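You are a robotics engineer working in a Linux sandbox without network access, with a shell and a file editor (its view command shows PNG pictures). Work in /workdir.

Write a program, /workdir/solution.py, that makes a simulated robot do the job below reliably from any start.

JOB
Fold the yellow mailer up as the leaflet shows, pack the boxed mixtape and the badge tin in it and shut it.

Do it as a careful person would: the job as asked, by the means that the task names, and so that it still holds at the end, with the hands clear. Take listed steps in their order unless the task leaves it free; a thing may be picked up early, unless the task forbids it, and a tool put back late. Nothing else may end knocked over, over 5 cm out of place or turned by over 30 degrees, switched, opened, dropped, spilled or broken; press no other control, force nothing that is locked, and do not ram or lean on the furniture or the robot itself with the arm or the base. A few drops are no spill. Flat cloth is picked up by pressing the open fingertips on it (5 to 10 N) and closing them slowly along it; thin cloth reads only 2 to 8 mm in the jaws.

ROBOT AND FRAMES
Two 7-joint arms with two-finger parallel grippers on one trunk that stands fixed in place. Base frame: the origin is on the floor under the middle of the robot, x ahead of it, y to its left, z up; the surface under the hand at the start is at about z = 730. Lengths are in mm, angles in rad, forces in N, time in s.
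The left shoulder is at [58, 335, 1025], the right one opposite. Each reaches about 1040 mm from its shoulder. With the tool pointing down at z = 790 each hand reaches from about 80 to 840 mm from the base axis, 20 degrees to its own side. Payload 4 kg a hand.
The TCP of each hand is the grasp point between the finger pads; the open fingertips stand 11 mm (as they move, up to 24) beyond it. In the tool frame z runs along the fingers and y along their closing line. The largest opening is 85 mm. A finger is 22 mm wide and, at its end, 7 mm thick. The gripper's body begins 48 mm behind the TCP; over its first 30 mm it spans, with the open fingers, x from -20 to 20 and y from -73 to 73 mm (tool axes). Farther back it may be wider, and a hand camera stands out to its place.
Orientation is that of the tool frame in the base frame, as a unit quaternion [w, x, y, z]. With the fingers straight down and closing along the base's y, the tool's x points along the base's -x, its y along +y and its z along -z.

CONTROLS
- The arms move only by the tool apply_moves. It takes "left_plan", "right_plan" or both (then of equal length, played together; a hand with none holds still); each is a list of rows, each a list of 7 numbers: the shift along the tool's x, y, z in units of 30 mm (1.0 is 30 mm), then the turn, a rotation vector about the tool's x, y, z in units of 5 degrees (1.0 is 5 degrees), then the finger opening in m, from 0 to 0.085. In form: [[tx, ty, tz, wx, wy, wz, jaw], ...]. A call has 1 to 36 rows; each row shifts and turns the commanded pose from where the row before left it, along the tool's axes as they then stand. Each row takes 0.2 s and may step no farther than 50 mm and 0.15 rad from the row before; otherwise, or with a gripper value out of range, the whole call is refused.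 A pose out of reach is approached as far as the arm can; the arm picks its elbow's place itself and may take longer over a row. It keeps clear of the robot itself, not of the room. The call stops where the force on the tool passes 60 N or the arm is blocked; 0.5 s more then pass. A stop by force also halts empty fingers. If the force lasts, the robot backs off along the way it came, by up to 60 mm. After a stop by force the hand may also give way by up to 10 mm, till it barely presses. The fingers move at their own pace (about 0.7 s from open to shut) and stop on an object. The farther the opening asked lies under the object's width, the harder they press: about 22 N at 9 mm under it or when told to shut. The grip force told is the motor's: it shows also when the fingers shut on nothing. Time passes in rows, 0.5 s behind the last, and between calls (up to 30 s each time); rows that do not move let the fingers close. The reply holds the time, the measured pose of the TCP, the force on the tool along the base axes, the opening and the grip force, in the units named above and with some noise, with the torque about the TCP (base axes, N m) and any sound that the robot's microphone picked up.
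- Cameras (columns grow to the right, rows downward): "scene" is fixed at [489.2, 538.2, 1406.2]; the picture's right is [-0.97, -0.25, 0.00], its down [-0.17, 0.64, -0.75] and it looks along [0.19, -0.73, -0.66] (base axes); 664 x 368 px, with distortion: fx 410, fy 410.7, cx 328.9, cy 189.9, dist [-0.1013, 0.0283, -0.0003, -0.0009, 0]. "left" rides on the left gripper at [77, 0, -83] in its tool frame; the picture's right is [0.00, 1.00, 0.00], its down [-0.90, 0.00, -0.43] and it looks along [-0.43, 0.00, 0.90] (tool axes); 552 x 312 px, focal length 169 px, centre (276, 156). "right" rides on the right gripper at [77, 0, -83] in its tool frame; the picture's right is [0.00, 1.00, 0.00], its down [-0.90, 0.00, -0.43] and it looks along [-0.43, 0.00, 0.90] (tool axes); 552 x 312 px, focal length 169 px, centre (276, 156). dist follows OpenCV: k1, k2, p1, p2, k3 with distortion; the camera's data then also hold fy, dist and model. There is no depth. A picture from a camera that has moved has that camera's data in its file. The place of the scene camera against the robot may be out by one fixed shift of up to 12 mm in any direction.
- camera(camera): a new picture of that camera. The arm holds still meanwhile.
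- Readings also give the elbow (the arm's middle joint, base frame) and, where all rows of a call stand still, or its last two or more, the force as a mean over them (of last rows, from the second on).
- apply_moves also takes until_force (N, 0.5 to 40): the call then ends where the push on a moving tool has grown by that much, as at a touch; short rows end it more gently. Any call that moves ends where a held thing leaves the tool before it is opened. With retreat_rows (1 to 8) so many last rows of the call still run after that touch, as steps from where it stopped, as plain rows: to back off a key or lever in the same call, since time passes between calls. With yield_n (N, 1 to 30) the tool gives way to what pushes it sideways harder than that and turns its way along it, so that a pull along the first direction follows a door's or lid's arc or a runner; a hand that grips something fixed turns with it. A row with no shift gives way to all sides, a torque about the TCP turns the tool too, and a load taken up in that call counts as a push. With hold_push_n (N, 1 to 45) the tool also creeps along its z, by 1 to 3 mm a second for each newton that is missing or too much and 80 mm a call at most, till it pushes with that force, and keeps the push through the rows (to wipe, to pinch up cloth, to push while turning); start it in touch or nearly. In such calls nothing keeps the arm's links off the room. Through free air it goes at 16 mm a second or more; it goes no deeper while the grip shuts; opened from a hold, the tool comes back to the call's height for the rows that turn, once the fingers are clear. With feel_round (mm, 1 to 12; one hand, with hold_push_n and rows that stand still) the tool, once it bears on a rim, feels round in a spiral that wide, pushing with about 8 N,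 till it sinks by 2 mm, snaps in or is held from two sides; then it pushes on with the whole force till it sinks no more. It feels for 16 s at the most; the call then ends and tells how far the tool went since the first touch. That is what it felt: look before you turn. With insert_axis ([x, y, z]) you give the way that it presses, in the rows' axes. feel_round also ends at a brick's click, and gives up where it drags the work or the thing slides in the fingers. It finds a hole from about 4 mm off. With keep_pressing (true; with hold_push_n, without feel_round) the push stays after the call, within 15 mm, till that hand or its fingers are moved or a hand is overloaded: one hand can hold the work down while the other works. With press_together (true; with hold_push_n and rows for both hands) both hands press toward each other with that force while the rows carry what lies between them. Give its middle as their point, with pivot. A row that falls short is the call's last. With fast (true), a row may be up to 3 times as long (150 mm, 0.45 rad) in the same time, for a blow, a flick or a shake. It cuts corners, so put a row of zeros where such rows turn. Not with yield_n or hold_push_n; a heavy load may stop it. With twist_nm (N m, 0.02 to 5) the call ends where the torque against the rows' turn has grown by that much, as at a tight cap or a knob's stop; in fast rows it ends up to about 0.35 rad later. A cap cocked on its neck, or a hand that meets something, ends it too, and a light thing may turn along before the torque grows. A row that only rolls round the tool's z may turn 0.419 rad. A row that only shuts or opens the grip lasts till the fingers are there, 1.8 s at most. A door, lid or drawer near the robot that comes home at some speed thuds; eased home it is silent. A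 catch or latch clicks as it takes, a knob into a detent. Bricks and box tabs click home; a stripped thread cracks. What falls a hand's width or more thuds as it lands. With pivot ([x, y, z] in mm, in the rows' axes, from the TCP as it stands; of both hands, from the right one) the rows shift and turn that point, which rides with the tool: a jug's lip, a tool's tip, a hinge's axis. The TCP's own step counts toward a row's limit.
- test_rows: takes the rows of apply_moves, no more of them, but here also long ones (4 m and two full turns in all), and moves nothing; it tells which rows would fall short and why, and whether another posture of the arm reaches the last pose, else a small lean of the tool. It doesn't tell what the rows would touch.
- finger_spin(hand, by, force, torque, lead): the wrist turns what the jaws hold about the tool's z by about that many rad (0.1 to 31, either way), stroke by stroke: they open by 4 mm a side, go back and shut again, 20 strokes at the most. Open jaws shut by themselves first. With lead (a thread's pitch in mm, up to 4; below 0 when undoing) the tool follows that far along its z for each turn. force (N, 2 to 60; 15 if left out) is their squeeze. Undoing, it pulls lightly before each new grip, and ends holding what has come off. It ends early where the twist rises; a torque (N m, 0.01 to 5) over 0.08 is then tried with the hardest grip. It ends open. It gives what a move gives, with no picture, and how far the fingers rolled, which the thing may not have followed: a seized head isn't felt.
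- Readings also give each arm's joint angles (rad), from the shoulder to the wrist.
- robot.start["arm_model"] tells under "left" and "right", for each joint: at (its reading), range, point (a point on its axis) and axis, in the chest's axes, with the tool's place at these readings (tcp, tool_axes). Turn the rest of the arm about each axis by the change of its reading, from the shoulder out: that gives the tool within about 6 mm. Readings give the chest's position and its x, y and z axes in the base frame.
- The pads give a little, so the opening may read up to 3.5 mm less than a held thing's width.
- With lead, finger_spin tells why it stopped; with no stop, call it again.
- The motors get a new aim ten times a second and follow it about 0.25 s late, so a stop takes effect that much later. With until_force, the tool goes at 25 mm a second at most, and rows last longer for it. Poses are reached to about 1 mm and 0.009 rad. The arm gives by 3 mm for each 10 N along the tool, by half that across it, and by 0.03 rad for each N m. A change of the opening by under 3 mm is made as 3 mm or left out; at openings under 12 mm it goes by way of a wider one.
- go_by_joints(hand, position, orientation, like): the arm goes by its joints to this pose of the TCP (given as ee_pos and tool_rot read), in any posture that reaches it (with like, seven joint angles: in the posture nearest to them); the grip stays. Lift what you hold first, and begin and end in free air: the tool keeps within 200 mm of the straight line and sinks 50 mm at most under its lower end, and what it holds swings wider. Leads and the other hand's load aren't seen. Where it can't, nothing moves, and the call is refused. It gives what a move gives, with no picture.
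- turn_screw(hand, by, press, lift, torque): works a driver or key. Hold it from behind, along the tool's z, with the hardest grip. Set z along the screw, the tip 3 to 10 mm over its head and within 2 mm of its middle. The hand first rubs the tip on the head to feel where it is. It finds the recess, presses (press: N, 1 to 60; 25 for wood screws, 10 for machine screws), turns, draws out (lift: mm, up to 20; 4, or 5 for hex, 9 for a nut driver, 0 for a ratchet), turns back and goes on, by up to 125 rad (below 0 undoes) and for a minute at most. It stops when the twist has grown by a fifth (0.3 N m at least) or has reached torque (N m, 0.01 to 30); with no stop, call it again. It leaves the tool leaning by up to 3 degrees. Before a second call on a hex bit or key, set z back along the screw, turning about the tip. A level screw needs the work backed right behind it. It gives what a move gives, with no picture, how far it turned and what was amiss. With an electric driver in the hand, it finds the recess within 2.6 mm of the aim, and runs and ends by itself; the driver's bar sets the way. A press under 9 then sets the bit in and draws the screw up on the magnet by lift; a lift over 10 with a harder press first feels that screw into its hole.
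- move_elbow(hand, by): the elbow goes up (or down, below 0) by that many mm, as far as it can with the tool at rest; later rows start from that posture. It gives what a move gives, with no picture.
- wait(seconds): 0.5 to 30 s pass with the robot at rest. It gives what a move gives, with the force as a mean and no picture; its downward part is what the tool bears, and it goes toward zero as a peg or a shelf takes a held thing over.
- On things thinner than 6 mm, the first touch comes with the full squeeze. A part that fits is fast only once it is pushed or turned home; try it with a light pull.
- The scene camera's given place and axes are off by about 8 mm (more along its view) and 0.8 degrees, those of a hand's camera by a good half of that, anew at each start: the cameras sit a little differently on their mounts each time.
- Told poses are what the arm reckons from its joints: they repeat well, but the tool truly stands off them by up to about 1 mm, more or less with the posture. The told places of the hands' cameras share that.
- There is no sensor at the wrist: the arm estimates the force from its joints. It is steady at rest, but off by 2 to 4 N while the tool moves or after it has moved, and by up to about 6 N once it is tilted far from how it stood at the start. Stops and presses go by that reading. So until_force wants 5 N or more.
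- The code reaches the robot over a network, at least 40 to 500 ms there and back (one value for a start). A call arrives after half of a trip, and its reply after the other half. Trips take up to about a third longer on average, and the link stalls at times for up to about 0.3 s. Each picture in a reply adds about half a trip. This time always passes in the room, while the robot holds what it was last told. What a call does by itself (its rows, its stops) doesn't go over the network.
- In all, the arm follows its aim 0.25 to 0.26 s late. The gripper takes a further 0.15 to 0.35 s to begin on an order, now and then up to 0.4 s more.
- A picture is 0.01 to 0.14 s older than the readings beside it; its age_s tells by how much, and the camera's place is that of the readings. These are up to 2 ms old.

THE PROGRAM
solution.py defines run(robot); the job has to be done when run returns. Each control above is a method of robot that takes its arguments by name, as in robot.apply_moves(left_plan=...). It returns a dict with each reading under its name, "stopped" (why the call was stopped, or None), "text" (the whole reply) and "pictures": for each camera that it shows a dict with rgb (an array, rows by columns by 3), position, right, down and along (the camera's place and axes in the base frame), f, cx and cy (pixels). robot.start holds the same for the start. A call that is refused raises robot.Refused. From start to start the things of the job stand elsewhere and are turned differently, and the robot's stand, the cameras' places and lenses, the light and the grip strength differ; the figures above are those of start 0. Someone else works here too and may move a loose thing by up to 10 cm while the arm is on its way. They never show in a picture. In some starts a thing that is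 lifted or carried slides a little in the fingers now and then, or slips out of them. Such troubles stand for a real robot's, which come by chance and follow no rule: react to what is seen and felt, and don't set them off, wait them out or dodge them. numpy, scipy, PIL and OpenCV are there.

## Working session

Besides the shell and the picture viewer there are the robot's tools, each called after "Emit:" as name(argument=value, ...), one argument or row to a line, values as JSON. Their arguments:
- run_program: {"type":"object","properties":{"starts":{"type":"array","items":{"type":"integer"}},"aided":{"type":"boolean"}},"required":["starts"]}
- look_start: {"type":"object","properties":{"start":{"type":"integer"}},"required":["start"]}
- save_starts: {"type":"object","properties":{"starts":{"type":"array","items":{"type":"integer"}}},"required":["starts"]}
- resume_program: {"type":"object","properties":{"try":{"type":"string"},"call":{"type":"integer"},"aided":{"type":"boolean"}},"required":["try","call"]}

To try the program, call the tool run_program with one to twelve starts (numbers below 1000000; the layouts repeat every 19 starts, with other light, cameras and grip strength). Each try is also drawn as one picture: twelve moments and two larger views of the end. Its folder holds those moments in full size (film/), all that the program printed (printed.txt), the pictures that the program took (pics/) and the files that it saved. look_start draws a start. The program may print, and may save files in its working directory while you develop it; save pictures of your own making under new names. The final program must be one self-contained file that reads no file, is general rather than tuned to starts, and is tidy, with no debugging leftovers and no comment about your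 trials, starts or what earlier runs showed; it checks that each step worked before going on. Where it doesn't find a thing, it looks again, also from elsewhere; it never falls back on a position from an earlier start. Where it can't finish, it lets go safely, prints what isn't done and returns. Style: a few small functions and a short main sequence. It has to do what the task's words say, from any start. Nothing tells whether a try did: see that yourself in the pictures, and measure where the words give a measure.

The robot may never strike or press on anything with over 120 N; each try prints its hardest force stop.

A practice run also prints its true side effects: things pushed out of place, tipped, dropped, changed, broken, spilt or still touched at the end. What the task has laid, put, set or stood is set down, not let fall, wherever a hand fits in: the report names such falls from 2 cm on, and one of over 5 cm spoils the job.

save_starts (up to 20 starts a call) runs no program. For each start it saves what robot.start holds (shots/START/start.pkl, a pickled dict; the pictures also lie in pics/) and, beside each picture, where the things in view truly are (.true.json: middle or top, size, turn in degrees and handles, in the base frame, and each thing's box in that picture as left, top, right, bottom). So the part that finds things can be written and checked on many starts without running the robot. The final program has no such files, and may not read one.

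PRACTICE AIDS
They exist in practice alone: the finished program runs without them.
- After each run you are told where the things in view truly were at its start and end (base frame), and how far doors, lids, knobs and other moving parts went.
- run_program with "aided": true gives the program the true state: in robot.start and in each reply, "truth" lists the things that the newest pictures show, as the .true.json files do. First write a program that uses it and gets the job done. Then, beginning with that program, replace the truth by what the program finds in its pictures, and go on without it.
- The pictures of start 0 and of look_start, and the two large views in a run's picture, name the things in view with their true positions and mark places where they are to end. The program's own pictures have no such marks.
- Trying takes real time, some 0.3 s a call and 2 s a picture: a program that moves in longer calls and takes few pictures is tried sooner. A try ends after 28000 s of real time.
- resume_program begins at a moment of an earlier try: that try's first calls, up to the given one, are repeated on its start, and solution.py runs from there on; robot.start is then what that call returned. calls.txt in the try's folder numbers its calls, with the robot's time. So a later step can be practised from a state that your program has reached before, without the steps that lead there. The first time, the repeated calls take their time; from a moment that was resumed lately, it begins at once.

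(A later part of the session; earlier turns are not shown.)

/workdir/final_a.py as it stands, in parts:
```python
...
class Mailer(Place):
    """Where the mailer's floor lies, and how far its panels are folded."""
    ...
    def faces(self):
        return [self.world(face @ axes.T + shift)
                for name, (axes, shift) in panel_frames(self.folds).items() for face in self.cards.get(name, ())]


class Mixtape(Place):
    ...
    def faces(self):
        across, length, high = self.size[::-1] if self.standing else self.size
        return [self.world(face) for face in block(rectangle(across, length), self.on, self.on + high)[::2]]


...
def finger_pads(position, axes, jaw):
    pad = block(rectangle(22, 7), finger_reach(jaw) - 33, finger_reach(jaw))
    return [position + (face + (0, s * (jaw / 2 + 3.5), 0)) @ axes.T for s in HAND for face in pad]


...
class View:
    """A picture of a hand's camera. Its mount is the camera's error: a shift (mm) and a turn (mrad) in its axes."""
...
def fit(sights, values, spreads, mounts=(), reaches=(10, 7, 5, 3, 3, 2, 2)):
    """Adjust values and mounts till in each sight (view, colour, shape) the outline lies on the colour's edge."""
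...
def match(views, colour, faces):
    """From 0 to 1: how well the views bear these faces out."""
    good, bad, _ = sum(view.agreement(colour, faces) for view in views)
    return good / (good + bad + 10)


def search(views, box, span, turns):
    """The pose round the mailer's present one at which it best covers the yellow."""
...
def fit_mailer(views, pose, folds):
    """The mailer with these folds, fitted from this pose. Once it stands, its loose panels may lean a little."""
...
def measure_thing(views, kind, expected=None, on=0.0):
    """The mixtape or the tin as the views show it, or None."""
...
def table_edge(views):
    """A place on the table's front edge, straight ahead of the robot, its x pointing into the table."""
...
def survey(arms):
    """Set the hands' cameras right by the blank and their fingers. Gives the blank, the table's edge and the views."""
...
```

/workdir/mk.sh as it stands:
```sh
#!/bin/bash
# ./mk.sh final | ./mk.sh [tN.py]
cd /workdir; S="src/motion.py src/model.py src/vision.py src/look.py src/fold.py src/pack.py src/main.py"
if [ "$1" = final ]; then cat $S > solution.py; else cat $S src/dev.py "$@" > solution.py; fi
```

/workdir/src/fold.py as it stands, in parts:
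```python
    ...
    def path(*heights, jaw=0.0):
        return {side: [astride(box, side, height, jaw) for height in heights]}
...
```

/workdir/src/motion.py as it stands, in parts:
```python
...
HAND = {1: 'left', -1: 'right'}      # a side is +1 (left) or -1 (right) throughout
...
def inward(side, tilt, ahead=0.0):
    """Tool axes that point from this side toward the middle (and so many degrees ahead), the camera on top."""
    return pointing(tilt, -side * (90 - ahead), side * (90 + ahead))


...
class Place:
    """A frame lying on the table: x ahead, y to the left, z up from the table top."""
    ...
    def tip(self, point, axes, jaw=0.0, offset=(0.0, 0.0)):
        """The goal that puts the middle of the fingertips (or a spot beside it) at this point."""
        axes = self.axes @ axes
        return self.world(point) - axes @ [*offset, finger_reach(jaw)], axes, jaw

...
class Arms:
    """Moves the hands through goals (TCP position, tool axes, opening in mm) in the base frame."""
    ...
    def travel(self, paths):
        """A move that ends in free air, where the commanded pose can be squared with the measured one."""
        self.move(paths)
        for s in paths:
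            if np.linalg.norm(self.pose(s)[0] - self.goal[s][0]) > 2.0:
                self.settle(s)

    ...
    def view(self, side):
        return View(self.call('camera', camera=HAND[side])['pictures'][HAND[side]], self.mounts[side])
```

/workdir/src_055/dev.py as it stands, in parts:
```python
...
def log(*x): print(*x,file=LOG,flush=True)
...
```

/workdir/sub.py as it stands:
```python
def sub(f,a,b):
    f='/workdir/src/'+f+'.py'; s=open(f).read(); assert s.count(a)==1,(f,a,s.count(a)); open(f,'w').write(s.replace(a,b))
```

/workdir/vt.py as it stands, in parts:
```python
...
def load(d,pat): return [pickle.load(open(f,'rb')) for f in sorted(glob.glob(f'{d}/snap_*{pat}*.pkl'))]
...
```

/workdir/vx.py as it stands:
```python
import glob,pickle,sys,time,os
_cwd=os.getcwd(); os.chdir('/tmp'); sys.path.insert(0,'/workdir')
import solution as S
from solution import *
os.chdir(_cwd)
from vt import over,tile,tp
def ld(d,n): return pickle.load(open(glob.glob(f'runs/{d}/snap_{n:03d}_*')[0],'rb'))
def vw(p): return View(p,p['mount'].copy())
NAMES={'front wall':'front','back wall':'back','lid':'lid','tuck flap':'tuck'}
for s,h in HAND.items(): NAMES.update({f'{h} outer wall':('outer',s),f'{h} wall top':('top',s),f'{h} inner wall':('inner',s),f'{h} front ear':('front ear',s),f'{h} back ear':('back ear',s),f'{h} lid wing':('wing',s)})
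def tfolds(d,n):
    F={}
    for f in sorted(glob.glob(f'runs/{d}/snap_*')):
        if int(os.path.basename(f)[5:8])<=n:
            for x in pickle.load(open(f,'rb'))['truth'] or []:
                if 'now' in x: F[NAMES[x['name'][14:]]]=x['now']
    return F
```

```bash
cd /workdir && python - <<'E'
from sub import sub
sub('fold',"sweep + [sweep[-1]] * 16})","sweep + [sweep[-1]] * 11})")
E
./mk.sh; cat vt.py | head -30; cat > vc2.py <<'E'
from vx import *
from multiprocessing import Pool
def state(d,n): return eval([l.split(' ',1)[1] for l in open(f'runs/{d}/states.txt') if int(l.split(' ',1)[0])==n][-1])
def one(d):
    fs=sorted(glob.glob(f'runs/{d}/snap_*')); N=lambda f:int(os.path.basename(f)[5:8])
    P={N(f):pickle.load(open(f,'rb')) for f in fs if N(f)<110}
    sv=[n for n in P if 'survey' in P[n]['tag']][-4:]; ins=[n for n in P if P[n]['tag']=='inspect<slide_blank'][-2:]
    test=[n for n in P if P[n]['tag'] in('inspect<fold_front_wall','inspect<fold_ears','inspect<straighten_walls')]+[n for n in P if P[n]['tag']=='inspect<fold_tray'][:1]
    L=open(f'runs/{d}/log.txt').read().split('\n'); import re
    def truth(n):
        l=[l for l in L if l.startswith('%d   BOX'%n)][0]; g=lambda s:np.array([float(x) for x in s.split()])
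        return g(re.search(r'BOX \S+ \[(.*?)\]',l)[1])-g(re.search(r'err \[(.*?)\]',l)[1])
    res=[]
    for mode in (0,1,2):
        M={1:P[ins[0]]['mount'].copy(),-1:P[ins[1]]['mount'].copy()}
        V={n:View(P[n],M[P[n]['side']]) for n in P}
        A=state(d,sv[-1]+1)['box'][0]; B=state(d,ins[-1]+1)['box'][0]
        fa=lambda v:Mailer(*v[:3]).faces(); fb=lambda v:Mailer(*v[3:]).faces()
        pads=[(V[n],'black',lambda _,faces=finger_pads(*P[n]['pose'],P[n]['width']):faces) for n in sv[2:]]
        sa=[(V[n],'yellow',fa) for n in sv]; sb=[(V[n],'yellow',fb) for n in ins]
        if mode: fit({1:sa+pads+sb,2:sb}[mode],[*A,*B],[50,50,20]*2,M.values(),reaches=(3,3,2,2))
        out=[]
        for n in test:
            st=state(d,n+1)['box']; out.append([P[n]['side'],*(fit_mailer([V[n]],st[0],st[1]).pose-truth(n))])
        out=np.array(out); res.append(np.concatenate([out[out[:,0]==s,1:].mean(0) for s in (1,-1)]))
    return d,np.array(res)
ds=sorted(os.path.basename(x) for a in sys.argv[1:] for x in glob.glob(f'runs/{a}*'))
with Pool(2) as Q: R=Q.map(one,ds)
for d,r in R: print(d,*r)
R=np.array([r for d,r in R]); print(np.sqrt((R**2).mean(0)).round(2).tolist()); print(np.abs(R).max(0))
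E
time python vc2.py 053 055 058
```

```text
import glob,pickle,sys,time
from solution import *
np.set_printoptions(precision=2,suppress=True,linewidth=170)
def load(d,pat): return [pickle.load(open(f,'rb')) for f in sorted(glob.glob(f'{d}/snap_*{pat}*.pkl'))]
def tp(p):
    class A: state={'truth':p['truth']}
    M=tplace(A); return np.array([*M.origin[:2],M.yaw])
def over(p,v,solids,colour='yellow',k=3,pad=25):
    im=cv2.resize(np.array(p['rgb'])[:,:,::-1],None,fx=k,fy=k,interpolation=cv2.INTER_CUBIC); w,n=v.outline(solids); P=w@v.project(np.vstack(solids))
    g=v.edge_offsets(colour,P,n,2) if len(P) else []
    for q,e in zip(P,g): cv2.circle(im,tuple(np.round((q+.5)*k-.5).astype(int)),1,(0,0,255) if np.isnan(e) else (255,0,0),-1)
    if not len(P): return im
    lo=np.maximum(P.min(0)-pad,0).astype(int)*k; hi=(P.max(0)+pad).astype(int)*k
    return im[lo[1]:hi[1],lo[0]:hi[0]]
def tile(ims,cols,S=480):
    T=[]
    for im in ims:
        s=S/max(im.shape[:2]); im=cv2.resize(im,None,fx=s,fy=s,interpolation=cv2.INTER_AREA); t=np.zeros((S,S,3),np.uint8); t[:im.shape[0],:im.shape[1]]=im[:S,:S]; T.append(t)
    while len(T)%cols: T.append(0*T[0])
    cv2.imwrite('v/a.png',np.vstack([np.hstack(T[i:i+cols]) for i in range(0,len(T),cols)]))
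flat=lambda v: Mailer(*v).faces()
def toolframe(p):
    ax=np.array([p['right'],p['down'],p['along']]); a=np.arctan2(0.43,0.90); C=np.array([[0,1,0],[-np.cos(a),0,-np.sin(a)],[-np.sin(a),0,np.cos(a)]])
    R=ax.T@C; return np.array(p['position'])-R@[77,0,-83],R
def calib(d):
    mounts={s:np.zeros(6) for s in HAND}; P=load(d,'survey'); V=[View(p,mounts[p['side']]) for p in P]
    F=[(View(p,mounts[p['side']]),'black',lambda v,S=finger_pads(*toolframe(p),p['width']): S) for p in P+load(d,'over_flat') if p['width']>40]
    if F: fit(F,[],[],list(mounts.values()),reaches=(12,8,5))
    g=search(V[:2],Mailer(610,0),240,np.arange(-60,61,5.)); Y=[(w,'yellow',flat) for w in V]
    v=fit(Y,g,[50,50,20],reaches=(10,7,5)); v=fit(Y+F,v,[50,50,20],list(mounts.values()),reaches=(7,5,3,3,2,2))
053_start0 [-1.92  1.59  0.46 -0.58  0.53  0.06] [-1.14  1.84  0.56 -1.52  1.27  0.6 ] [ 1.37 -0.02  0.17  0.55  0.99  0.38]
053_start1 [ 0.03  1.67  0.22  0.74  0.05 -0.32] [ 0.23  1.23 -0.11  0.63  0.44 -0.2 ] [ 1.22  0.1  -0.13  1.75  0.2   0.17]
053_start11 [-0.52 -0.11 -0.15 -1.05 -1.23 -0.3 ] [-0.59 -0.4  -0.24 -0.81 -0.7  -0.17] [ 1.5  -0.8  -0.3   1.45  0.58 -0.21]
053_start13 [ 0.31 -0.13 -0.   -1.93 -2.57 -0.3 ] [-0.18 -0.51 -0.33 -0.56 -1.5  -0.04] [ 0.4  -1.92 -0.22  0.39 -1.86  0.03]
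053_start2 [-2.03  0.43  0.18 -1.01  0.65  0.06] [-1.39  0.68  0.22 -0.96  1.01  0.26] [1.49 0.16 0.01 1.64 0.87 0.11]
053_start4 [ 1.04  0.58  0.37  0.43 -0.02 -0.3 ] [ 0.95  0.18  0.2   0.58  0.21 -0.2 ] [ 1.97 -0.5   0.12  1.82  0.86 -0.  ]
053_start7 [-0.73  1.54 -0.06 -0.95  0.75  0.14] [-0.7   1.7  -0.06 -0.86  1.3   0.32] [ 1.34  0.23 -0.15  1.62  1.12  0.29]
053_start9 [-0.07 -0.02 -0.11 -0.42  0.33 -0.39] [-0.29 -0.29 -0.28  0.07  0.26 -0.23] [ 1.76 -1.01 -0.13  2.53  0.48 -0.17]
055_start102 [ 0.4   0.01  0.04  0.04 -1.01 -0.23] [ 0.48 -0.32  0.05  0.16 -0.6   0.03] [ 1.46 -0.81 -0.11  1.29 -0.13  0.04]
055_start105 [ 0.25  1.07 -0.05 -0.13 -0.19 -0.26] [ 0.42  0.74 -0.1  -0.14  0.51 -0.08] [ 2.07  0.17 -0.18  1.62  1.1  -0.15]
055_start107 [-0.26  1.57 -0.02 -0.25  1.12  0.04] [ 0.2   1.78 -0.03 -0.43  1.06  0.24] [ 2.57  1.16 -0.13  1.46  1.16  0.14]
055_start108 [ 0.5   0.33 -0.08  1.1  -0.24 -0.51] [ 0.47  0.3  -0.1   1.13  0.1  -0.29] [ 1.74 -0.53 -0.11  2.13 -0.06 -0.2 ]
055_start109 [0.28 0.87 0.11 0.58 0.94 0.05] [ 0.4   0.71 -0.    0.52  1.39  0.16] [ 2.09  0.23 -0.06  2.39  1.68  0.18]
055_start110 [-0.02  1.19 -0.06  0.59  0.52 -0.24] [ 0.2   1.15 -0.14  0.54  0.74 -0.13] [ 1.97  0.66 -0.21  2.11  1.02 -0.08]
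055_start111 [-0.51  0.09  0.05 -0.12 -0.47 -0.1 ] [-0.38 -0.09  0.07 -0.08 -0.18  0.17] [ 2.02  0.35 -0.04  2.39  0.94 -0.06]
055_start112 [-0.23  1.96  0.49 -0.26  0.22  0.25] [-0.4   1.75  0.28 -0.29  0.33  0.27] [0.96 1.54 0.21 0.96 1.18 0.35]
058_start220 [ 2.88 -0.92 -0.36  0.01 -0.56 -0.07] [ 1.74 -1.4  -0.2   0.89 -0.45 -0.05] [ 5.03 -0.9  -0.29  4.66  0.03 -0.21]
058_start222 [-0.45 -0.76 -0.12 -0.28 -0.58 -0.34] [-0.48 -0.89 -0.28 -0.14 -0.27 -0.2 ] [ 1.89 -1.47 -0.17  2.21 -0.3  -0.05]
[[1.03, 1.04, 0.22, 0.75, 0.88, 0.26], [0.73, 1.06, 0.22, 0.69, 0.82, 0.24], [2.04, 0.88, 0.17, 2.04, 0.96, 0.19]]
[[2.88 1.96 0.49 1.93 2.57 0.51]
 [1.74 1.84 0.56 1.52 1.5  0.6 ]
 [5.03 1.92 0.3  4.66 1.86 0.38]]
real	0m19.563s
user	0m37.512s
sys	0m0.615s
```

```bash
cd /workdir && python - <<'E'
from sub import sub
sub('look','''        fit(pads, [], [], arms.mounts.values(), reaches=(12, 8, 5))
''','''        arms.travel({s: [Place(440, 0).tip((0, 160 * s, 205 + height), inward(s, 35))] for s in HAND})
        views += [arms.view(s) for s in HAND]
        fit(pads, [], [], arms.mounts.values(), reaches=(12, 8, 5))
''')
E
cat > t18.py <<'E'

def run(robot):
    arms=Arms(robot); box,edge,views=survey(arms)
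    print('MOUNT',{s:m.round(3).tolist() for s,m in arms.mounts.items()},edge.pose,[round(match([v],'yellow',box.faces()),3) for v in views],[measure_thing(views,k).pose for k in (Mixtape,Tin)])
E
./mk.sh t18.py
```

```text
(no output)
```

Emit:
run_program(
  starts=[220,0,2,13,4,11],
  aided=true,
)

```text
start 220: the program ran to its end; ended at 12 s after 11 calls; force stops 0; side effects: none; picture: runs/064_start220/film.png
truly, at the start (base frame, mm): yellow mailer middle [602.0, -96.0, 731.0], turned -81.0 degrees; boxed mixtape middle [692.0, 231.0, 764.0], turned -63.0 degrees; yellow mailer inside top [606.0, -95.0, 733.0], turned -81.0 degrees; badge tin middle [694.0, -392.0, 740.0], turned -82.0 degrees; yellow mailer right front ear middle [546.0, -229.0, 731.0], turned to -0.0 degrees (shut 90.0, open 0.0); yellow mailer right inner wall middle [630.0, -277.0, 731.0], turned to 0.0 degrees (shut 90.0, open 0.0); yellow mailer right wall top middle [626.0, -250.0, 731.0], turned to 0.0 degrees (shut 90.0, open 0.0); yellow mailer left inner wall middle [573.0, 85.0, 731.0], turned to 0.0 degrees (shut 90.0, open 0.0); yellow mailer right outer wall middle [622.0, -222.0, 731.0], turned to 0.0 degrees (shut 90.0, open 0.0); yellow mailer left wall top middle [577.0, 58.0, 731.0], turned to 0.0 degrees (shut 90.0, open 0.0); yellow mailer left outer wall middle [582.0, 31.0, 731.0], turned to 0.0 degrees (shut 90.0, open 0.0); yellow mailer left front ear middle [508.0, 13.0, 731.0], turned to -0.0 degrees (shut 90.0, open 0.0); yellow mailer left back ear middle [657.0, 37.0, 731.0], turned to 0.0 degrees (shut 90.0, open 0.0); yellow mailer right back ear middle [696.0, -205.0, 731.0], turned to 0.0 degrees (shut 90.0, open 0.0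); yellow mailer front wall middle [526.0, -108.0, 731.0], turned to 0.0 degrees (shut 90.0, open 0.0); yellow mailer left lid wing middle [736.0, 36.0, 731.0], turned to 0.0 degrees (shut 90.0, open 0.0)
truly, at the end (base frame, mm): yellow mailer middle [602.0, -96.0, 731.0], turned -81.0 degrees; boxed mixtape middle [692.0, 231.0, 764.0], turned -63.0 degrees; yellow mailer inside top [606.0, -95.0, 733.0], turned -81.0 degrees; badge tin middle [694.0, -392.0, 740.0], turned -82.0 degrees; yellow mailer front wall middle [526.0, -108.0, 731.0], turned to 0.0 degrees (shut 90.0, open 0.0); yellow mailer right front ear middle [546.0, -229.0, 731.0], turned to -0.0 degrees (shut 90.0, open 0.0); yellow mailer left inner wall middle [573.0, 85.0, 731.0], turned to 0.0 degrees (shut 90.0, open 0.0); yellow mailer left front ear middle [508.0, 13.0, 731.0], turned to -0.0 degrees (shut 90.0, open 0.0); yellow mailer left wall top middle [577.0, 58.0, 731.0], turned to 0.0 degrees (shut 90.0, open 0.0); yellow mailer right outer wall middle [622.0, -222.0, 731.0], turned to 0.0 degrees (shut 90.0, open 0.0); yellow mailer right wall top middle [626.0, -250.0, 731.0], turned to 0.0 degrees (shut 90.0, open 0.0); yellow mailer left outer wall middle [582.0, 31.0, 731.0], turned to 0.0 degrees (shut 90.0, open 0.0); yellow mailer right inner wall middle [630.0, -277.0, 731.0], turned to 0.0 degrees (shut 90.0, open 0.0); yellow mailer back wall middle [678.0, -84.0, 731.0], turned to -0.0 degrees (shut 90.0, open 0.0); yellow mailer left back ear middle [657.0, 37.0, 731.0], turned to 0.0 degrees (shut 90.0, open 0.0); yellow mailer right back ear middle [696.0, -205.0, 731.0], turned to 0.0 degrees (shut 90.0, open 0.0)
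truly, parts that move: yellow mailer right front ear turns from 90 (shut) to 0 (open) degrees: -0 at the start, -0 to -0 on the way, -0 at the end; yellow mailer right inner wall turns from 90 (shut) to 0 (open) degrees: 0 at the start, 0 to 0 on the way, 0 at the end; yellow mailer right wall top turns from 90 (shut) to 0 (open) degrees: 0 at the start, 0 to 0 on the way, 0 at the end; yellow mailer left inner wall turns from 90 (shut) to 0 (open) degrees: 0 at the start, 0 to 0 on the way, 0 at the end; yellow mailer right outer wall turns from 90 (shut) to 0 (open) degrees: 0 at the start, 0 to 0 on the way, 0 at the end; yellow mailer left wall top turns from 90 (shut) to 0 (open) degrees: 0 at the start, 0 to 0 on the way, 0 at the end; yellow mailer left outer wall turns from 90 (shut) to 0 (open) degrees: 0 at the start, 0 to 0 on the way, 0 at the end; yellow mailer left front ear turns from 90 (shut) to 0 (open) degrees: -0 at the start, -0 to -0 on the way, -0 at the end
MOUNT {1: [3.985, -0.775, -2.158, 6.786, -10.133, 3.777], -1: [2.594, 2.943, 5.358, 11.963, -4.213, 6.195]} [485.5   0.   -0.1] [np.float64(0.997), np.float64(0.998), np.float64(0.998), np.float64(0.998), np.float64(0.999), np.float64(0.999)] [array([691.6, 230.4,  26.3]), array([ 693. , -390.5,    0. ])]

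start 0: the program ran to its end; ended at 13 s after 11 calls; force stops 0; side effects: none; picture: runs/064_start0/film.png
truly, at the start (base frame, mm): yellow mailer middle [620.0, -14.0, 731.0], turned -109.0 degrees; boxed mixtape middle [807.0, 185.0, 764.0], turned -126.0 degrees; yellow mailer inside top [624.0, -15.0, 733.0], turned -109.0 degrees; badge tin middle [719.0, -310.0, 740.0], turned -57.0 degrees; yellow mailer right inner wall middle [561.0, -188.0, 731.0], turned to 0.0 degrees (shut 90.0, open 0.0); yellow mailer right wall top middle [570.0, -162.0, 731.0], turned to 0.0 degrees (shut 90.0, open 0.0); yellow mailer right front ear middle [509.0, -106.0, 731.0], turned to -0.0 degrees (shut 90.0, open 0.0); yellow mailer right outer wall middle [579.0, -135.0, 731.0], turned to 0.0 degrees (shut 90.0, open 0.0); yellow mailer right back ear middle [653.0, -154.0, 731.0], turned to 0.0 degrees (shut 90.0, open 0.0); yellow mailer left front ear middle [587.0, 126.0, 731.0], turned to -0.0 degrees (shut 90.0, open 0.0); yellow mailer front wall middle [547.0, 11.0, 731.0], turned to 0.0 degrees (shut 90.0, open 0.0); yellow mailer right lid wing middle [731.0, -167.0, 731.0], turned to 0.0 degrees (shut 90.0, open 0.0); yellow mailer left inner wall middle [679.0, 160.0, 731.0], turned to 0.0 degrees (shut 90.0, open 0.0); yellow mailer left wall top middle [670.0, 134.0, 731.0], turned to 0.0 degrees (shut 90.0, open 0.0); yellow mailer left outer wall middle [661.0, 107.0, 731.0], turned to 0.0 degrees (shut 90.0, open 0.0); yellow mailer back wall middle [693.0, -39.0, 731.0], turned to -0.0 degrees (shut 90.0, open 0.0)
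truly, at the end (base frame, mm): yellow mailer middle [620.0, -14.0, 731.0], turned -109.0 degrees; boxed mixtape middle [807.0, 185.0, 764.0], turned -126.0 degrees; yellow mailer inside top [624.0, -15.0, 733.0], turned -109.0 degrees; badge tin middle [719.0, -310.0, 740.0], turned -57.0 degrees; yellow mailer right front ear middle [509.0, -106.0, 731.0], turned to -0.0 degrees (shut 90.0, open 0.0); yellow mailer right inner wall middle [561.0, -188.0, 731.0], turned to 0.0 degrees (shut 90.0, open 0.0); yellow mailer right wall top middle [570.0, -162.0, 731.0], turned to 0.0 degrees (shut 90.0, open 0.0); yellow mailer right outer wall middle [579.0, -135.0, 731.0], turned to 0.0 degrees (shut 90.0, open 0.0); yellow mailer left front ear middle [587.0, 126.0, 731.0], turned to -0.0 degrees (shut 90.0, open 0.0); yellow mailer front wall middle [547.0, 11.0, 731.0], turned to 0.0 degrees (shut 90.0, open 0.0); yellow mailer right back ear middle [653.0, -154.0, 731.0], turned to 0.0 degrees (shut 90.0, open 0.0); yellow mailer left outer wall middle [661.0, 107.0, 731.0], turned to 0.0 degrees (shut 90.0, open 0.0); yellow mailer left wall top middle [670.0, 134.0, 731.0], turned to 0.0 degrees (shut 90.0, open 0.0); yellow mailer left inner wall middle [679.0, 160.0, 731.0], turned to 0.0 degrees (shut 90.0, open 0.0); yellow mailer back wall middle [693.0, -39.0, 731.0], turned to -0.0 degrees (shut 90.0, open 0.0); yellow mailer right lid wing middle [731.0, -167.0, 731.0], turned to 0.0 degrees (shut 90.0, open 0.0)
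truly, parts that move: yellow mailer right inner wall turns from 90 (shut) to 0 (open) degrees: 0 at the start, 0 to 0 on the way, 0 at the end; yellow mailer right wall top turns from 90 (shut) to 0 (open) degrees: 0 at the start, 0 to 0 on the way, 0 at the end; yellow mailer right front ear turns from 90 (shut) to 0 (open) degrees: -0 at the start, -0 to -0 on the way, -0 at the end; yellow mailer right outer wall turns from 90 (shut) to 0 (open) degrees: 0 at the start, 0 to 0 on the way, 0 at the end; yellow mailer right back ear turns from 90 (shut) to 0 (open) degrees: 0 at the start, 0 to 0 on the way, 0 at the end; yellow mailer left front ear turns from 90 (shut) to 0 (open) degrees: -0 at the start, -0 to -0 on the way, -0 at the end; yellow mailer front wall turns from 90 (shut) to 0 (open) degrees: 0 at the start, 0 to 0 on the way, 0 at the end; yellow mailer right lid wing turns from 90 (shut) to 0 (open) degrees: 0 at the start, 0 to 0 on the way, 0 at the end
MOUNT {1: [1.121, 0.118, -2.955, -2.442, 2.387, 6.178], -1: [0.584, 1.228, 12.681, 0.419, -5.642, 5.944]} [485.6   0.    0. ] [np.float64(0.997), np.float64(0.997), np.float64(0.999), np.float64(0.999), np.float64(0.999), np.float64(0.999)] [array([804.5, 183.7, -38.9]), array([ 718.7, -307. ,    0. ])]

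start 2: the program ran to its end; ended at 35 s after 11 calls; force stops 0; side effects: none; picture: runs/064_start2/film.png
truly, at the start (base frame, mm): yellow mailer middle [594.0, -140.0, 731.0], turned -111.0 degrees; boxed mixtape middle [813.0, 123.0, 764.0], turned -87.0 degrees; yellow mailer inside top [598.0, -141.0, 733.0], turned -111.0 degrees; badge tin middle [763.0, -424.0, 740.0], turned -53.0 degrees
truly, at the end (base frame, mm): yellow mailer middle [594.0, -140.0, 731.0], turned -111.0 degrees; boxed mixtape middle [813.0, 123.0, 764.0], turned -87.0 degrees; yellow mailer inside top [598.0, -141.0, 733.0], turned -111.0 degrees; badge tin middle [763.0, -424.0, 740.0], turned -53.0 degrees; yellow mailer right front ear middle [479.0, -227.0, 731.0], turned to -0.0 degrees (shut 90.0, open 0.0); yellow mailer front wall middle [523.0, -112.0, 731.0], turned to 0.0 degrees (shut 90.0, open 0.0); yellow mailer right outer wall middle [548.0, -259.0, 731.0], turned to 0.0 degrees (shut 90.0, open 0.0); yellow mailer right wall top middle [538.0, -285.0, 731.0], turned to 0.0 degrees (shut 90.0, open 0.0); yellow mailer right inner wall middle [528.0, -311.0, 731.0], turned to 0.0 degrees (shut 90.0, open 0.0); yellow mailer right back ear middle [621.0, -281.0, 731.0], turned to 0.0 degrees (shut 90.0, open 0.0); yellow mailer left front ear middle [568.0, 2.0, 731.0], turned to -0.0 degrees (shut 90.0, open 0.0); yellow mailer back wall middle [666.0, -168.0, 731.0], turned to -0.0 degrees (shut 90.0, open 0.0); yellow mailer left outer wall middle [640.0, -20.0, 731.0], turned to 0.0 degrees (shut 90.0, open 0.0); yellow mailer left inner wall middle [660.0, 31.0, 731.0], turned to 0.0 degrees (shut 90.0, open 0.0); yellow mailer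 left wall top middle [650.0, 6.0, 731.0], turned to 0.0 degrees (shut 90.0, open 0.0); yellow mailer right lid wing middle [698.0, -297.0, 731.0], turned to 0.0 degrees (shut 90.0, open 0.0)
truly, parts that move: yellow mailer left front ear turns from 90 (shut) to 0 (open) degrees: -0 at the start, -0 to -0 on the way, -0 at the end; yellow mailer left inner wall turns from 90 (shut) to 0 (open) degrees: 0 at the start, 0 to 0 on the way, 0 at the end; yellow mailer left wall top turns from 90 (shut) to 0 (open) degrees: 0 at the start, 0 to 0 on the way, 0 at the end; yellow mailer left outer wall turns from 90 (shut) to 0 (open) degrees: 0 at the start, 0 to 0 on the way, 0 at the end; yellow mailer front wall turns from 90 (shut) to 0 (open) degrees: 0 at the start, 0 to 0 on the way, 0 at the end; yellow mailer left back ear turns from 90 (shut) to 0 (open) degrees: 0 at the start, 0 to 0 on the way, 0 at the end; yellow mailer right front ear turns from 90 (shut) to 0 (open) degrees: -0 at the start, -0 to -0 on the way, -0 at the end; yellow mailer right outer wall turns from 90 (shut) to 0 (open) degrees: 0 at the start, 0 to 0 on the way, 0 at the end
MOUNT {1: [-0.993, -0.199, 1.563, -3.551, 4.115, 6.645], -1: [-0.029, -7.807, 2.431, 5.944, 6.626, 3.005]} [484.1   0.   -0.2] [np.float64(0.995), np.float64(0.997), np.float64(0.999), np.float64(0.999), np.float64(0.998), np.float64(0.999)] [array([810.3, 121.5,   2.4]), array([ 760.5, -425.2,    0. ])]

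start 13: the program ran to its end; ended at 24 s after 11 calls; force stops 0; side effects: none; picture: runs/064_start13/film.png
truly, at the start (base frame, mm): yellow mailer middle [624.0, -3.0, 731.0], turned -103.0 degrees; boxed mixtape middle [741.0, 224.0, 764.0], turned -82.0 degrees; yellow mailer inside top [628.0, -4.0, 733.0], turned -103.0 degrees; badge tin middle [744.0, -261.0, 740.0], turned -84.0 degrees; yellow mailer right inner wall middle [583.0, -181.0, 731.0], turned to 0.0 degrees (shut 90.0, open 0.0); yellow mailer right wall top middle [589.0, -155.0, 731.0], turned to 0.0 degrees (shut 90.0, open 0.0); yellow mailer right outer wall middle [595.0, -128.0, 731.0], turned to 0.0 degrees (shut 90.0, open 0.0); yellow mailer right front ear middle [523.0, -105.0, 731.0], turned to -0.0 degrees (shut 90.0, open 0.0); yellow mailer right back ear middle [670.0, -139.0, 731.0], turned to 0.0 degrees (shut 90.0, open 0.0); yellow mailer right lid wing middle [749.0, -144.0, 731.0], turned to 0.0 degrees (shut 90.0, open 0.0); yellow mailer front wall middle [549.0, 14.0, 731.0], turned to 0.0 degrees (shut 90.0, open 0.0); yellow mailer back wall middle [699.0, -20.0, 731.0], turned to -0.0 degrees (shut 90.0, open 0.0); yellow mailer lid middle [772.0, -37.0, 731.0], turned to -0.0 degrees (shut 90.0, open 0.0); yellow mailer tuck flap middle [842.0, -53.0, 731.0], turned to -0.0 degrees (shut 90.0, open 0.0)
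truly, at the end (base frame, mm): yellow mailer middle [624.0, -3.0, 731.0], turned -103.0 degrees; boxed mixtape middle [741.0, 224.0, 764.0], turned -82.0 degrees; yellow mailer inside top [628.0, -4.0, 733.0], turned -103.0 degrees; badge tin middle [744.0, -261.0, 740.0], turned -84.0 degrees; yellow mailer right front ear middle [523.0, -105.0, 731.0], turned to -0.0 degrees (shut 90.0, open 0.0); yellow mailer right inner wall middle [583.0, -181.0, 731.0], turned to 0.0 degrees (shut 90.0, open 0.0); yellow mailer left front ear middle [577.0, 133.0, 731.0], turned to -0.0 degrees (shut 90.0, open 0.0); yellow mailer right wall top middle [589.0, -155.0, 731.0], turned to 0.0 degrees (shut 90.0, open 0.0); yellow mailer right outer wall middle [595.0, -128.0, 731.0], turned to 0.0 degrees (shut 90.0, open 0.0); yellow mailer front wall middle [549.0, 14.0, 731.0], turned to 0.0 degrees (shut 90.0, open 0.0); yellow mailer left outer wall middle [652.0, 122.0, 731.0], turned to 0.0 degrees (shut 90.0, open 0.0); yellow mailer left wall top middle [658.0, 149.0, 731.0], turned to 0.0 degrees (shut 90.0, open 0.0); yellow mailer left inner wall middle [665.0, 176.0, 731.0], turned to 0.0 degrees (shut 90.0, open 0.0); yellow mailer right back ear middle [670.0, -139.0, 731.0], turned to 0.0 degrees (shut 90.0, open 0.0); yellow mailer left back ear middle [725.0, 100.0, 731.0], turned to 0.0 degrees (shut 90.0, open 0.0); yellow mailer back wall middle [699.0, -20.0, 731.0], turned to -0.0 degrees (shut 90.0, open 0.0)
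truly, parts that move: yellow mailer right inner wall turns from 90 (shut) to 0 (open) degrees: 0 at the start, 0 to 0 on the way, 0 at the end; yellow mailer right wall top turns from 90 (shut) to 0 (open) degrees: 0 at the start, 0 to 0 on the way, 0 at the end; yellow mailer right outer wall turns from 90 (shut) to 0 (open) degrees: 0 at the start, 0 to 0 on the way, 0 at the end; yellow mailer right front ear turns from 90 (shut) to 0 (open) degrees: -0 at the start, -0 to -0 on the way, -0 at the end; yellow mailer right back ear turns from 90 (shut) to 0 (open) degrees: 0 at the start, 0 to 0 on the way, 0 at the end; yellow mailer right lid wing turns from 90 (shut) to 0 (open) degrees: 0 at the start, 0 to 0 on the way, 0 at the end; yellow mailer front wall turns from 90 (shut) to 0 (open) degrees: 0 at the start, 0 to 0 on the way, 0 at the end; yellow mailer back wall turns from 90 (shut) to 0 (open) degrees: -0 at the start, -0 to -0 on the way, -0 at the end
MOUNT {1: [-0.909, -1.511, 1.523, -3.411, -2.891, -7.346], -1: [6.545, -1.427, 7.381, -2.11, -3.792, 5.738]} [485.9   0.   -0.1] [np.float64(0.998), np.float64(0.998), np.float64(0.998), np.float64(0.999), np.float64(0.998), np.float64(0.999)] [array([739.7, 223.9,   6.6]), array([ 742.4, -258.3,    0. ])]

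start 4: the program ran to its end; ended at 11 s after 11 calls; force stops 0; side effects: none; picture: runs/064_start4/film.png
truly, at the start (base frame, mm): yellow mailer middle [619.0, -1.0, 731.0], turned -93.0 degrees; boxed mixtape middle [876.0, 204.0, 764.0], turned -106.0 degrees; yellow mailer inside top [623.0, -2.0, 733.0], turned -93.0 degrees; badge tin middle [735.0, -231.0, 740.0], turned -75.0 degrees; yellow mailer left front ear middle [549.0, 125.0, 731.0], turned to -0.0 degrees (shut 90.0, open 0.0); yellow mailer right front ear middle [538.0, -120.0, 731.0], turned to -0.0 degrees (shut 90.0, open 0.0); yellow mailer left inner wall middle [627.0, 182.0, 731.0], turned to 0.0 degrees (shut 90.0, open 0.0); yellow mailer left wall top middle [626.0, 154.0, 731.0], turned to 0.0 degrees (shut 90.0, open 0.0); yellow mailer right inner wall middle [610.0, -184.0, 731.0], turned to 0.0 degrees (shut 90.0, open 0.0); yellow mailer left outer wall middle [624.0, 127.0, 731.0], turned to 0.0 degrees (shut 90.0, open 0.0); yellow mailer right wall top middle [612.0, -157.0, 731.0], turned to 0.0 degrees (shut 90.0, open 0.0); yellow mailer right outer wall middle [613.0, -129.0, 731.0], turned to 0.0 degrees (shut 90.0, open 0.0); yellow mailer front wall middle [542.0, 2.0, 731.0], turned to 0.0 degrees (shut 90.0, open 0.0); yellow mailer left back ear middle [700.0, 118.0, 731.0], turned to 0.0 degrees (shut 90.0, open 0.0); yellow mailer right back ear middle [689.0, -127.0, 731.0], turned to 0.0 degrees (shut 90.0, open 0.0); yellow mailer back wall middle [696.0, -5.0, 731.0], turned to -0.0 degrees (shut 90.0, open 0.0)
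truly, at the end (base frame, mm): yellow mailer middle [619.0, -1.0, 731.0], turned -93.0 degrees; boxed mixtape middle [876.0, 204.0, 764.0], turned -106.0 degrees; yellow mailer inside top [623.0, -2.0, 733.0], turned -93.0 degrees; badge tin middle [735.0, -231.0, 740.0], turned -75.0 degrees; yellow mailer right front ear middle [538.0, -120.0, 731.0], turned to -0.0 degrees (shut 90.0, open 0.0); yellow mailer left front ear middle [549.0, 125.0, 731.0], turned to -0.0 degrees (shut 90.0, open 0.0); yellow mailer right inner wall middle [610.0, -184.0, 731.0], turned to 0.0 degrees (shut 90.0, open 0.0); yellow mailer right wall top middle [612.0, -157.0, 731.0], turned to 0.0 degrees (shut 90.0, open 0.0); yellow mailer right outer wall middle [613.0, -129.0, 731.0], turned to 0.0 degrees (shut 90.0, open 0.0); yellow mailer left wall top middle [626.0, 154.0, 731.0], turned to 0.0 degrees (shut 90.0, open 0.0); yellow mailer left inner wall middle [627.0, 182.0, 731.0], turned to 0.0 degrees (shut 90.0, open 0.0); yellow mailer left outer wall middle [624.0, 127.0, 731.0], turned to 0.0 degrees (shut 90.0, open 0.0); yellow mailer front wall middle [542.0, 2.0, 731.0], turned to 0.0 degrees (shut 90.0, open 0.0); yellow mailer right back ear middle [689.0, -127.0, 731.0], turned to 0.0 degrees (shut 90.0, open 0.0); yellow mailer left back ear middle [700.0, 118.0, 731.0], turned to 0.0 degrees (shut 90.0, open 0.0); yellow mailer back wall middle [696.0, -5.0, 731.0], turned to -0.0 degrees (shut 90.0, open 0.0)
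truly, parts that move: yellow mailer left front ear turns from 90 (shut) to 0 (open) degrees: -0 at the start, -0 to -0 on the way, -0 at the end; yellow mailer right front ear turns from 90 (shut) to 0 (open) degrees: -0 at the start, -0 to -0 on the way, -0 at the end; yellow mailer left inner wall turns from 90 (shut) to 0 (open) degrees: 0 at the start, 0 to 0 on the way, 0 at the end; yellow mailer left wall top turns from 90 (shut) to 0 (open) degrees: 0 at the start, 0 to 0 on the way, 0 at the end; yellow mailer right inner wall turns from 90 (shut) to 0 (open) degrees: 0 at the start, 0 to 0 on the way, 0 at the end; yellow mailer left outer wall turns from 90 (shut) to 0 (open) degrees: 0 at the start, 0 to 0 on the way, 0 at the end; yellow mailer right wall top turns from 90 (shut) to 0 (open) degrees: 0 at the start, 0 to 0 on the way, 0 at the end; yellow mailer right outer wall turns from 90 (shut) to 0 (open) degrees: 0 at the start, 0 to 0 on the way, 0 at the end
MOUNT {1: [-6.182, -1.566, -3.237, -1.906, -3.999, -7.711], -1: [-6.166, -3.156, -1.824, -9.133, -11.23, 1.248]} [487.5   0.    0. ] [np.float64(0.998), np.float64(0.998), np.float64(0.999), np.float64(0.999), np.float64(0.999), np.float64(0.999)] [array([875.5, 202.9, -19.1]), array([ 735.7, -229.8,    0. ])]

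start 11: the program ran to its end; ended at 28 s after 11 calls; force stops 0; side effects: none; picture: runs/064_start11/film.png
truly, at the start (base frame, mm): yellow mailer middle [602.0, -96.0, 731.0], turned -81.0 degrees; boxed mixtape middle [692.0, 231.0, 764.0], turned -63.0 degrees; yellow mailer inside top [606.0, -95.0, 733.0], turned -81.0 degrees; badge tin middle [694.0, -392.0, 740.0], turned -82.0 degrees; yellow mailer left inner wall middle [573.0, 85.0, 731.0], turned to 0.0 degrees (shut 90.0, open 0.0); yellow mailer left wall top middle [577.0, 58.0, 731.0], turned to 0.0 degrees (shut 90.0, open 0.0); yellow mailer left outer wall middle [582.0, 31.0, 731.0], turned to 0.0 degrees (shut 90.0, open 0.0); yellow mailer left front ear middle [508.0, 13.0, 731.0], turned to -0.0 degrees (shut 90.0, open 0.0); yellow mailer left back ear middle [657.0, 37.0, 731.0], turned to 0.0 degrees (shut 90.0, open 0.0); yellow mailer left lid wing middle [736.0, 36.0, 731.0], turned to 0.0 degrees (shut 90.0, open 0.0); yellow mailer front wall middle [526.0, -108.0, 731.0], turned to 0.0 degrees (shut 90.0, open 0.0); yellow mailer back wall middle [678.0, -84.0, 731.0], turned to -0.0 degrees (shut 90.0, open 0.0); yellow mailer lid middle [752.0, -72.0, 731.0], turned to -0.0 degrees (shut 90.0, open 0.0)
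truly, at the end (base frame, mm): yellow mailer middle [602.0, -96.0, 731.0], turned -81.0 degrees; boxed mixtape middle [692.0, 231.0, 764.0], turned -63.0 degrees; yellow mailer inside top [606.0, -95.0, 733.0], turned -81.0 degrees; badge tin middle [694.0, -392.0, 740.0], turned -82.0 degrees; yellow mailer front wall middle [526.0, -108.0, 731.0], turned to 0.0 degrees (shut 90.0, open 0.0); yellow mailer right front ear middle [546.0, -229.0, 731.0], turned to -0.0 degrees (shut 90.0, open 0.0); yellow mailer left inner wall middle [573.0, 85.0, 731.0], turned to 0.0 degrees (shut 90.0, open 0.0); yellow mailer left front ear middle [508.0, 13.0, 731.0], turned to -0.0 degrees (shut 90.0, open 0.0); yellow mailer left wall top middle [577.0, 58.0, 731.0], turned to 0.0 degrees (shut 90.0, open 0.0); yellow mailer right outer wall middle [622.0, -222.0, 731.0], turned to 0.0 degrees (shut 90.0, open 0.0); yellow mailer left outer wall middle [582.0, 31.0, 731.0], turned to 0.0 degrees (shut 90.0, open 0.0); yellow mailer right wall top middle [626.0, -250.0, 731.0], turned to 0.0 degrees (shut 90.0, open 0.0); yellow mailer right inner wall middle [630.0, -277.0, 731.0], turned to 0.0 degrees (shut 90.0, open 0.0); yellow mailer back wall middle [678.0, -84.0, 731.0], turned to -0.0 degrees (shut 90.0, open 0.0); yellow mailer left back ear middle [657.0, 37.0, 731.0], turned to 0.0 degrees (shut 90.0, open 0.0); yellow mailer right back ear middle [696.0, -205.0, 731.0], turned to 0.0 degrees (shut 90.0, open 0.0)
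truly, parts that move: yellow mailer left inner wall turns from 90 (shut) to 0 (open) degrees: 0 at the start, 0 to 0 on the way, 0 at the end; yellow mailer left wall top turns from 90 (shut) to 0 (open) degrees: 0 at the start, 0 to 0 on the way, 0 at the end; yellow mailer left outer wall turns from 90 (shut) to 0 (open) degrees: 0 at the start, 0 to 0 on the way, 0 at the end; yellow mailer left front ear turns from 90 (shut) to 0 (open) degrees: -0 at the start, -0 to -0 on the way, -0 at the end; yellow mailer left back ear turns from 90 (shut) to 0 (open) degrees: 0 at the start, 0 to 0 on the way, 0 at the end; yellow mailer left lid wing turns from 90 (shut) to 0 (open) degrees: 0 at the start, 0 to 0 on the way, 0 at the end; yellow mailer front wall turns from 90 (shut) to 0 (open) degrees: 0 at the start, 0 to 0 on the way, 0 at the end; yellow mailer back wall turns from 90 (shut) to 0 (open) degrees: -0 at the start, -0 to -0 on the way, -0 at the end
MOUNT {1: [-1.739, -3.247, 2.375, -1.976, 3.328, -3.165], -1: [-2.714, 0.654, -5.415, -0.207, -4.292, -8.038]} [484.8   0.   -0.1] [np.float64(0.997), np.float64(0.998), np.float64(0.999), np.float64(0.998), np.float64(0.999), np.float64(0.999)] [array([689.4, 228.2,  26.9]), array([ 692.2, -390.1,    0. ])]
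```

```bash
cd /workdir && python - <<'E'
from sub import sub
sub('look',"table_edge(views[2:])","table_edge(views[2:4])")
E
./mk.sh; cat > vc3.py <<'E'
from vx import *
import re
def state(d,n): return eval([l.split(' ',1)[1] for l in open(f'runs/{d}/states.txt') if int(l.split(' ',1)[0])==n][-1])
for d,new in (('058_start220',220),('053_start0',0),('053_start2',2),('053_start13',13),('053_start4',4),('053_start11',11)):
    M=eval(re.search(r'MOUNT (\{.*?\})',open(f'runs/064_start{new}/printed.txt').read())[1])
    fs=sorted(glob.glob(f'runs/{d}/snap_*')); N=lambda f:int(os.path.basename(f)[5:8])
    P={N(f):pickle.load(open(f,'rb')) for f in fs if N(f)<110}
    test=[n for n in P if P[n]['tag'] in('inspect<fold_front_wall','inspect<fold_ears','inspect<straighten_walls')]+[n for n in P if P[n]['tag']=='inspect<fold_tray'][:1]
    L=open(f'runs/{d}/log.txt').read().split('\n')
    def truth(n):
        l=[l for l in L if l.startswith('%d   BOX'%n)][0]; g=lambda s:np.array([float(x) for x in s.split()])
        return g(re.search(r'BOX \S+ \[(.*?)\]',l)[1])-g(re.search(r'err \[(.*?)\]',l)[1])
    res=[]
    for mode in (0,1):
        out=[]
        for n in test:
            v=View(P[n],np.array(M[P[n]['side']]) if mode else P[n]['mount'])
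            st=state(d,n+1)['box']; out.append([P[n]['side'],*(fit_mailer([v],st[0],st[1]).pose-truth(n))])
        out=np.array(out); res.append(np.concatenate([out[out[:,0]==s,1:].mean(0) for s in (1,-1)]))
    print(d,*res)
E
python vc3.py
```

```text
058_start220 [ 2.88 -0.92 -0.36  0.01 -0.56 -0.07] [ 0.44 -0.75 -0.13  0.35 -0.27 -0.11]
053_start0 [-1.92  1.59  0.46 -0.58  0.53  0.06] [-1.18  1.09 -0.04  0.05  1.25 -0.  ]
053_start2 [-2.03  0.43  0.18 -1.01  0.65  0.06] [-1.1   0.55  0.02 -0.63  0.8  -0.01]
053_start13 [ 0.31 -0.13 -0.   -1.93 -2.57 -0.3 ] [-0.1  -0.1  -0.18 -0.25 -0.52  0.27]
053_start4 [ 1.04  0.58  0.37  0.43 -0.02 -0.3 ] [ 0.87  0.08  0.15  0.88  0.48 -0.13]
053_start11 [-0.52 -0.11 -0.15 -1.05 -1.23 -0.3 ] [-0.44 -0.7  -0.15 -0.86 -0.25  0.03]
```

```bash
cd /workdir && ./mk.sh && rm -rf src_065 && cp -r src src_065; df -h /workdir | tail -1; du -sh runs
```

```text
/dev/vda        252G  3.6G   78G   5% /
2.2G	runs
```

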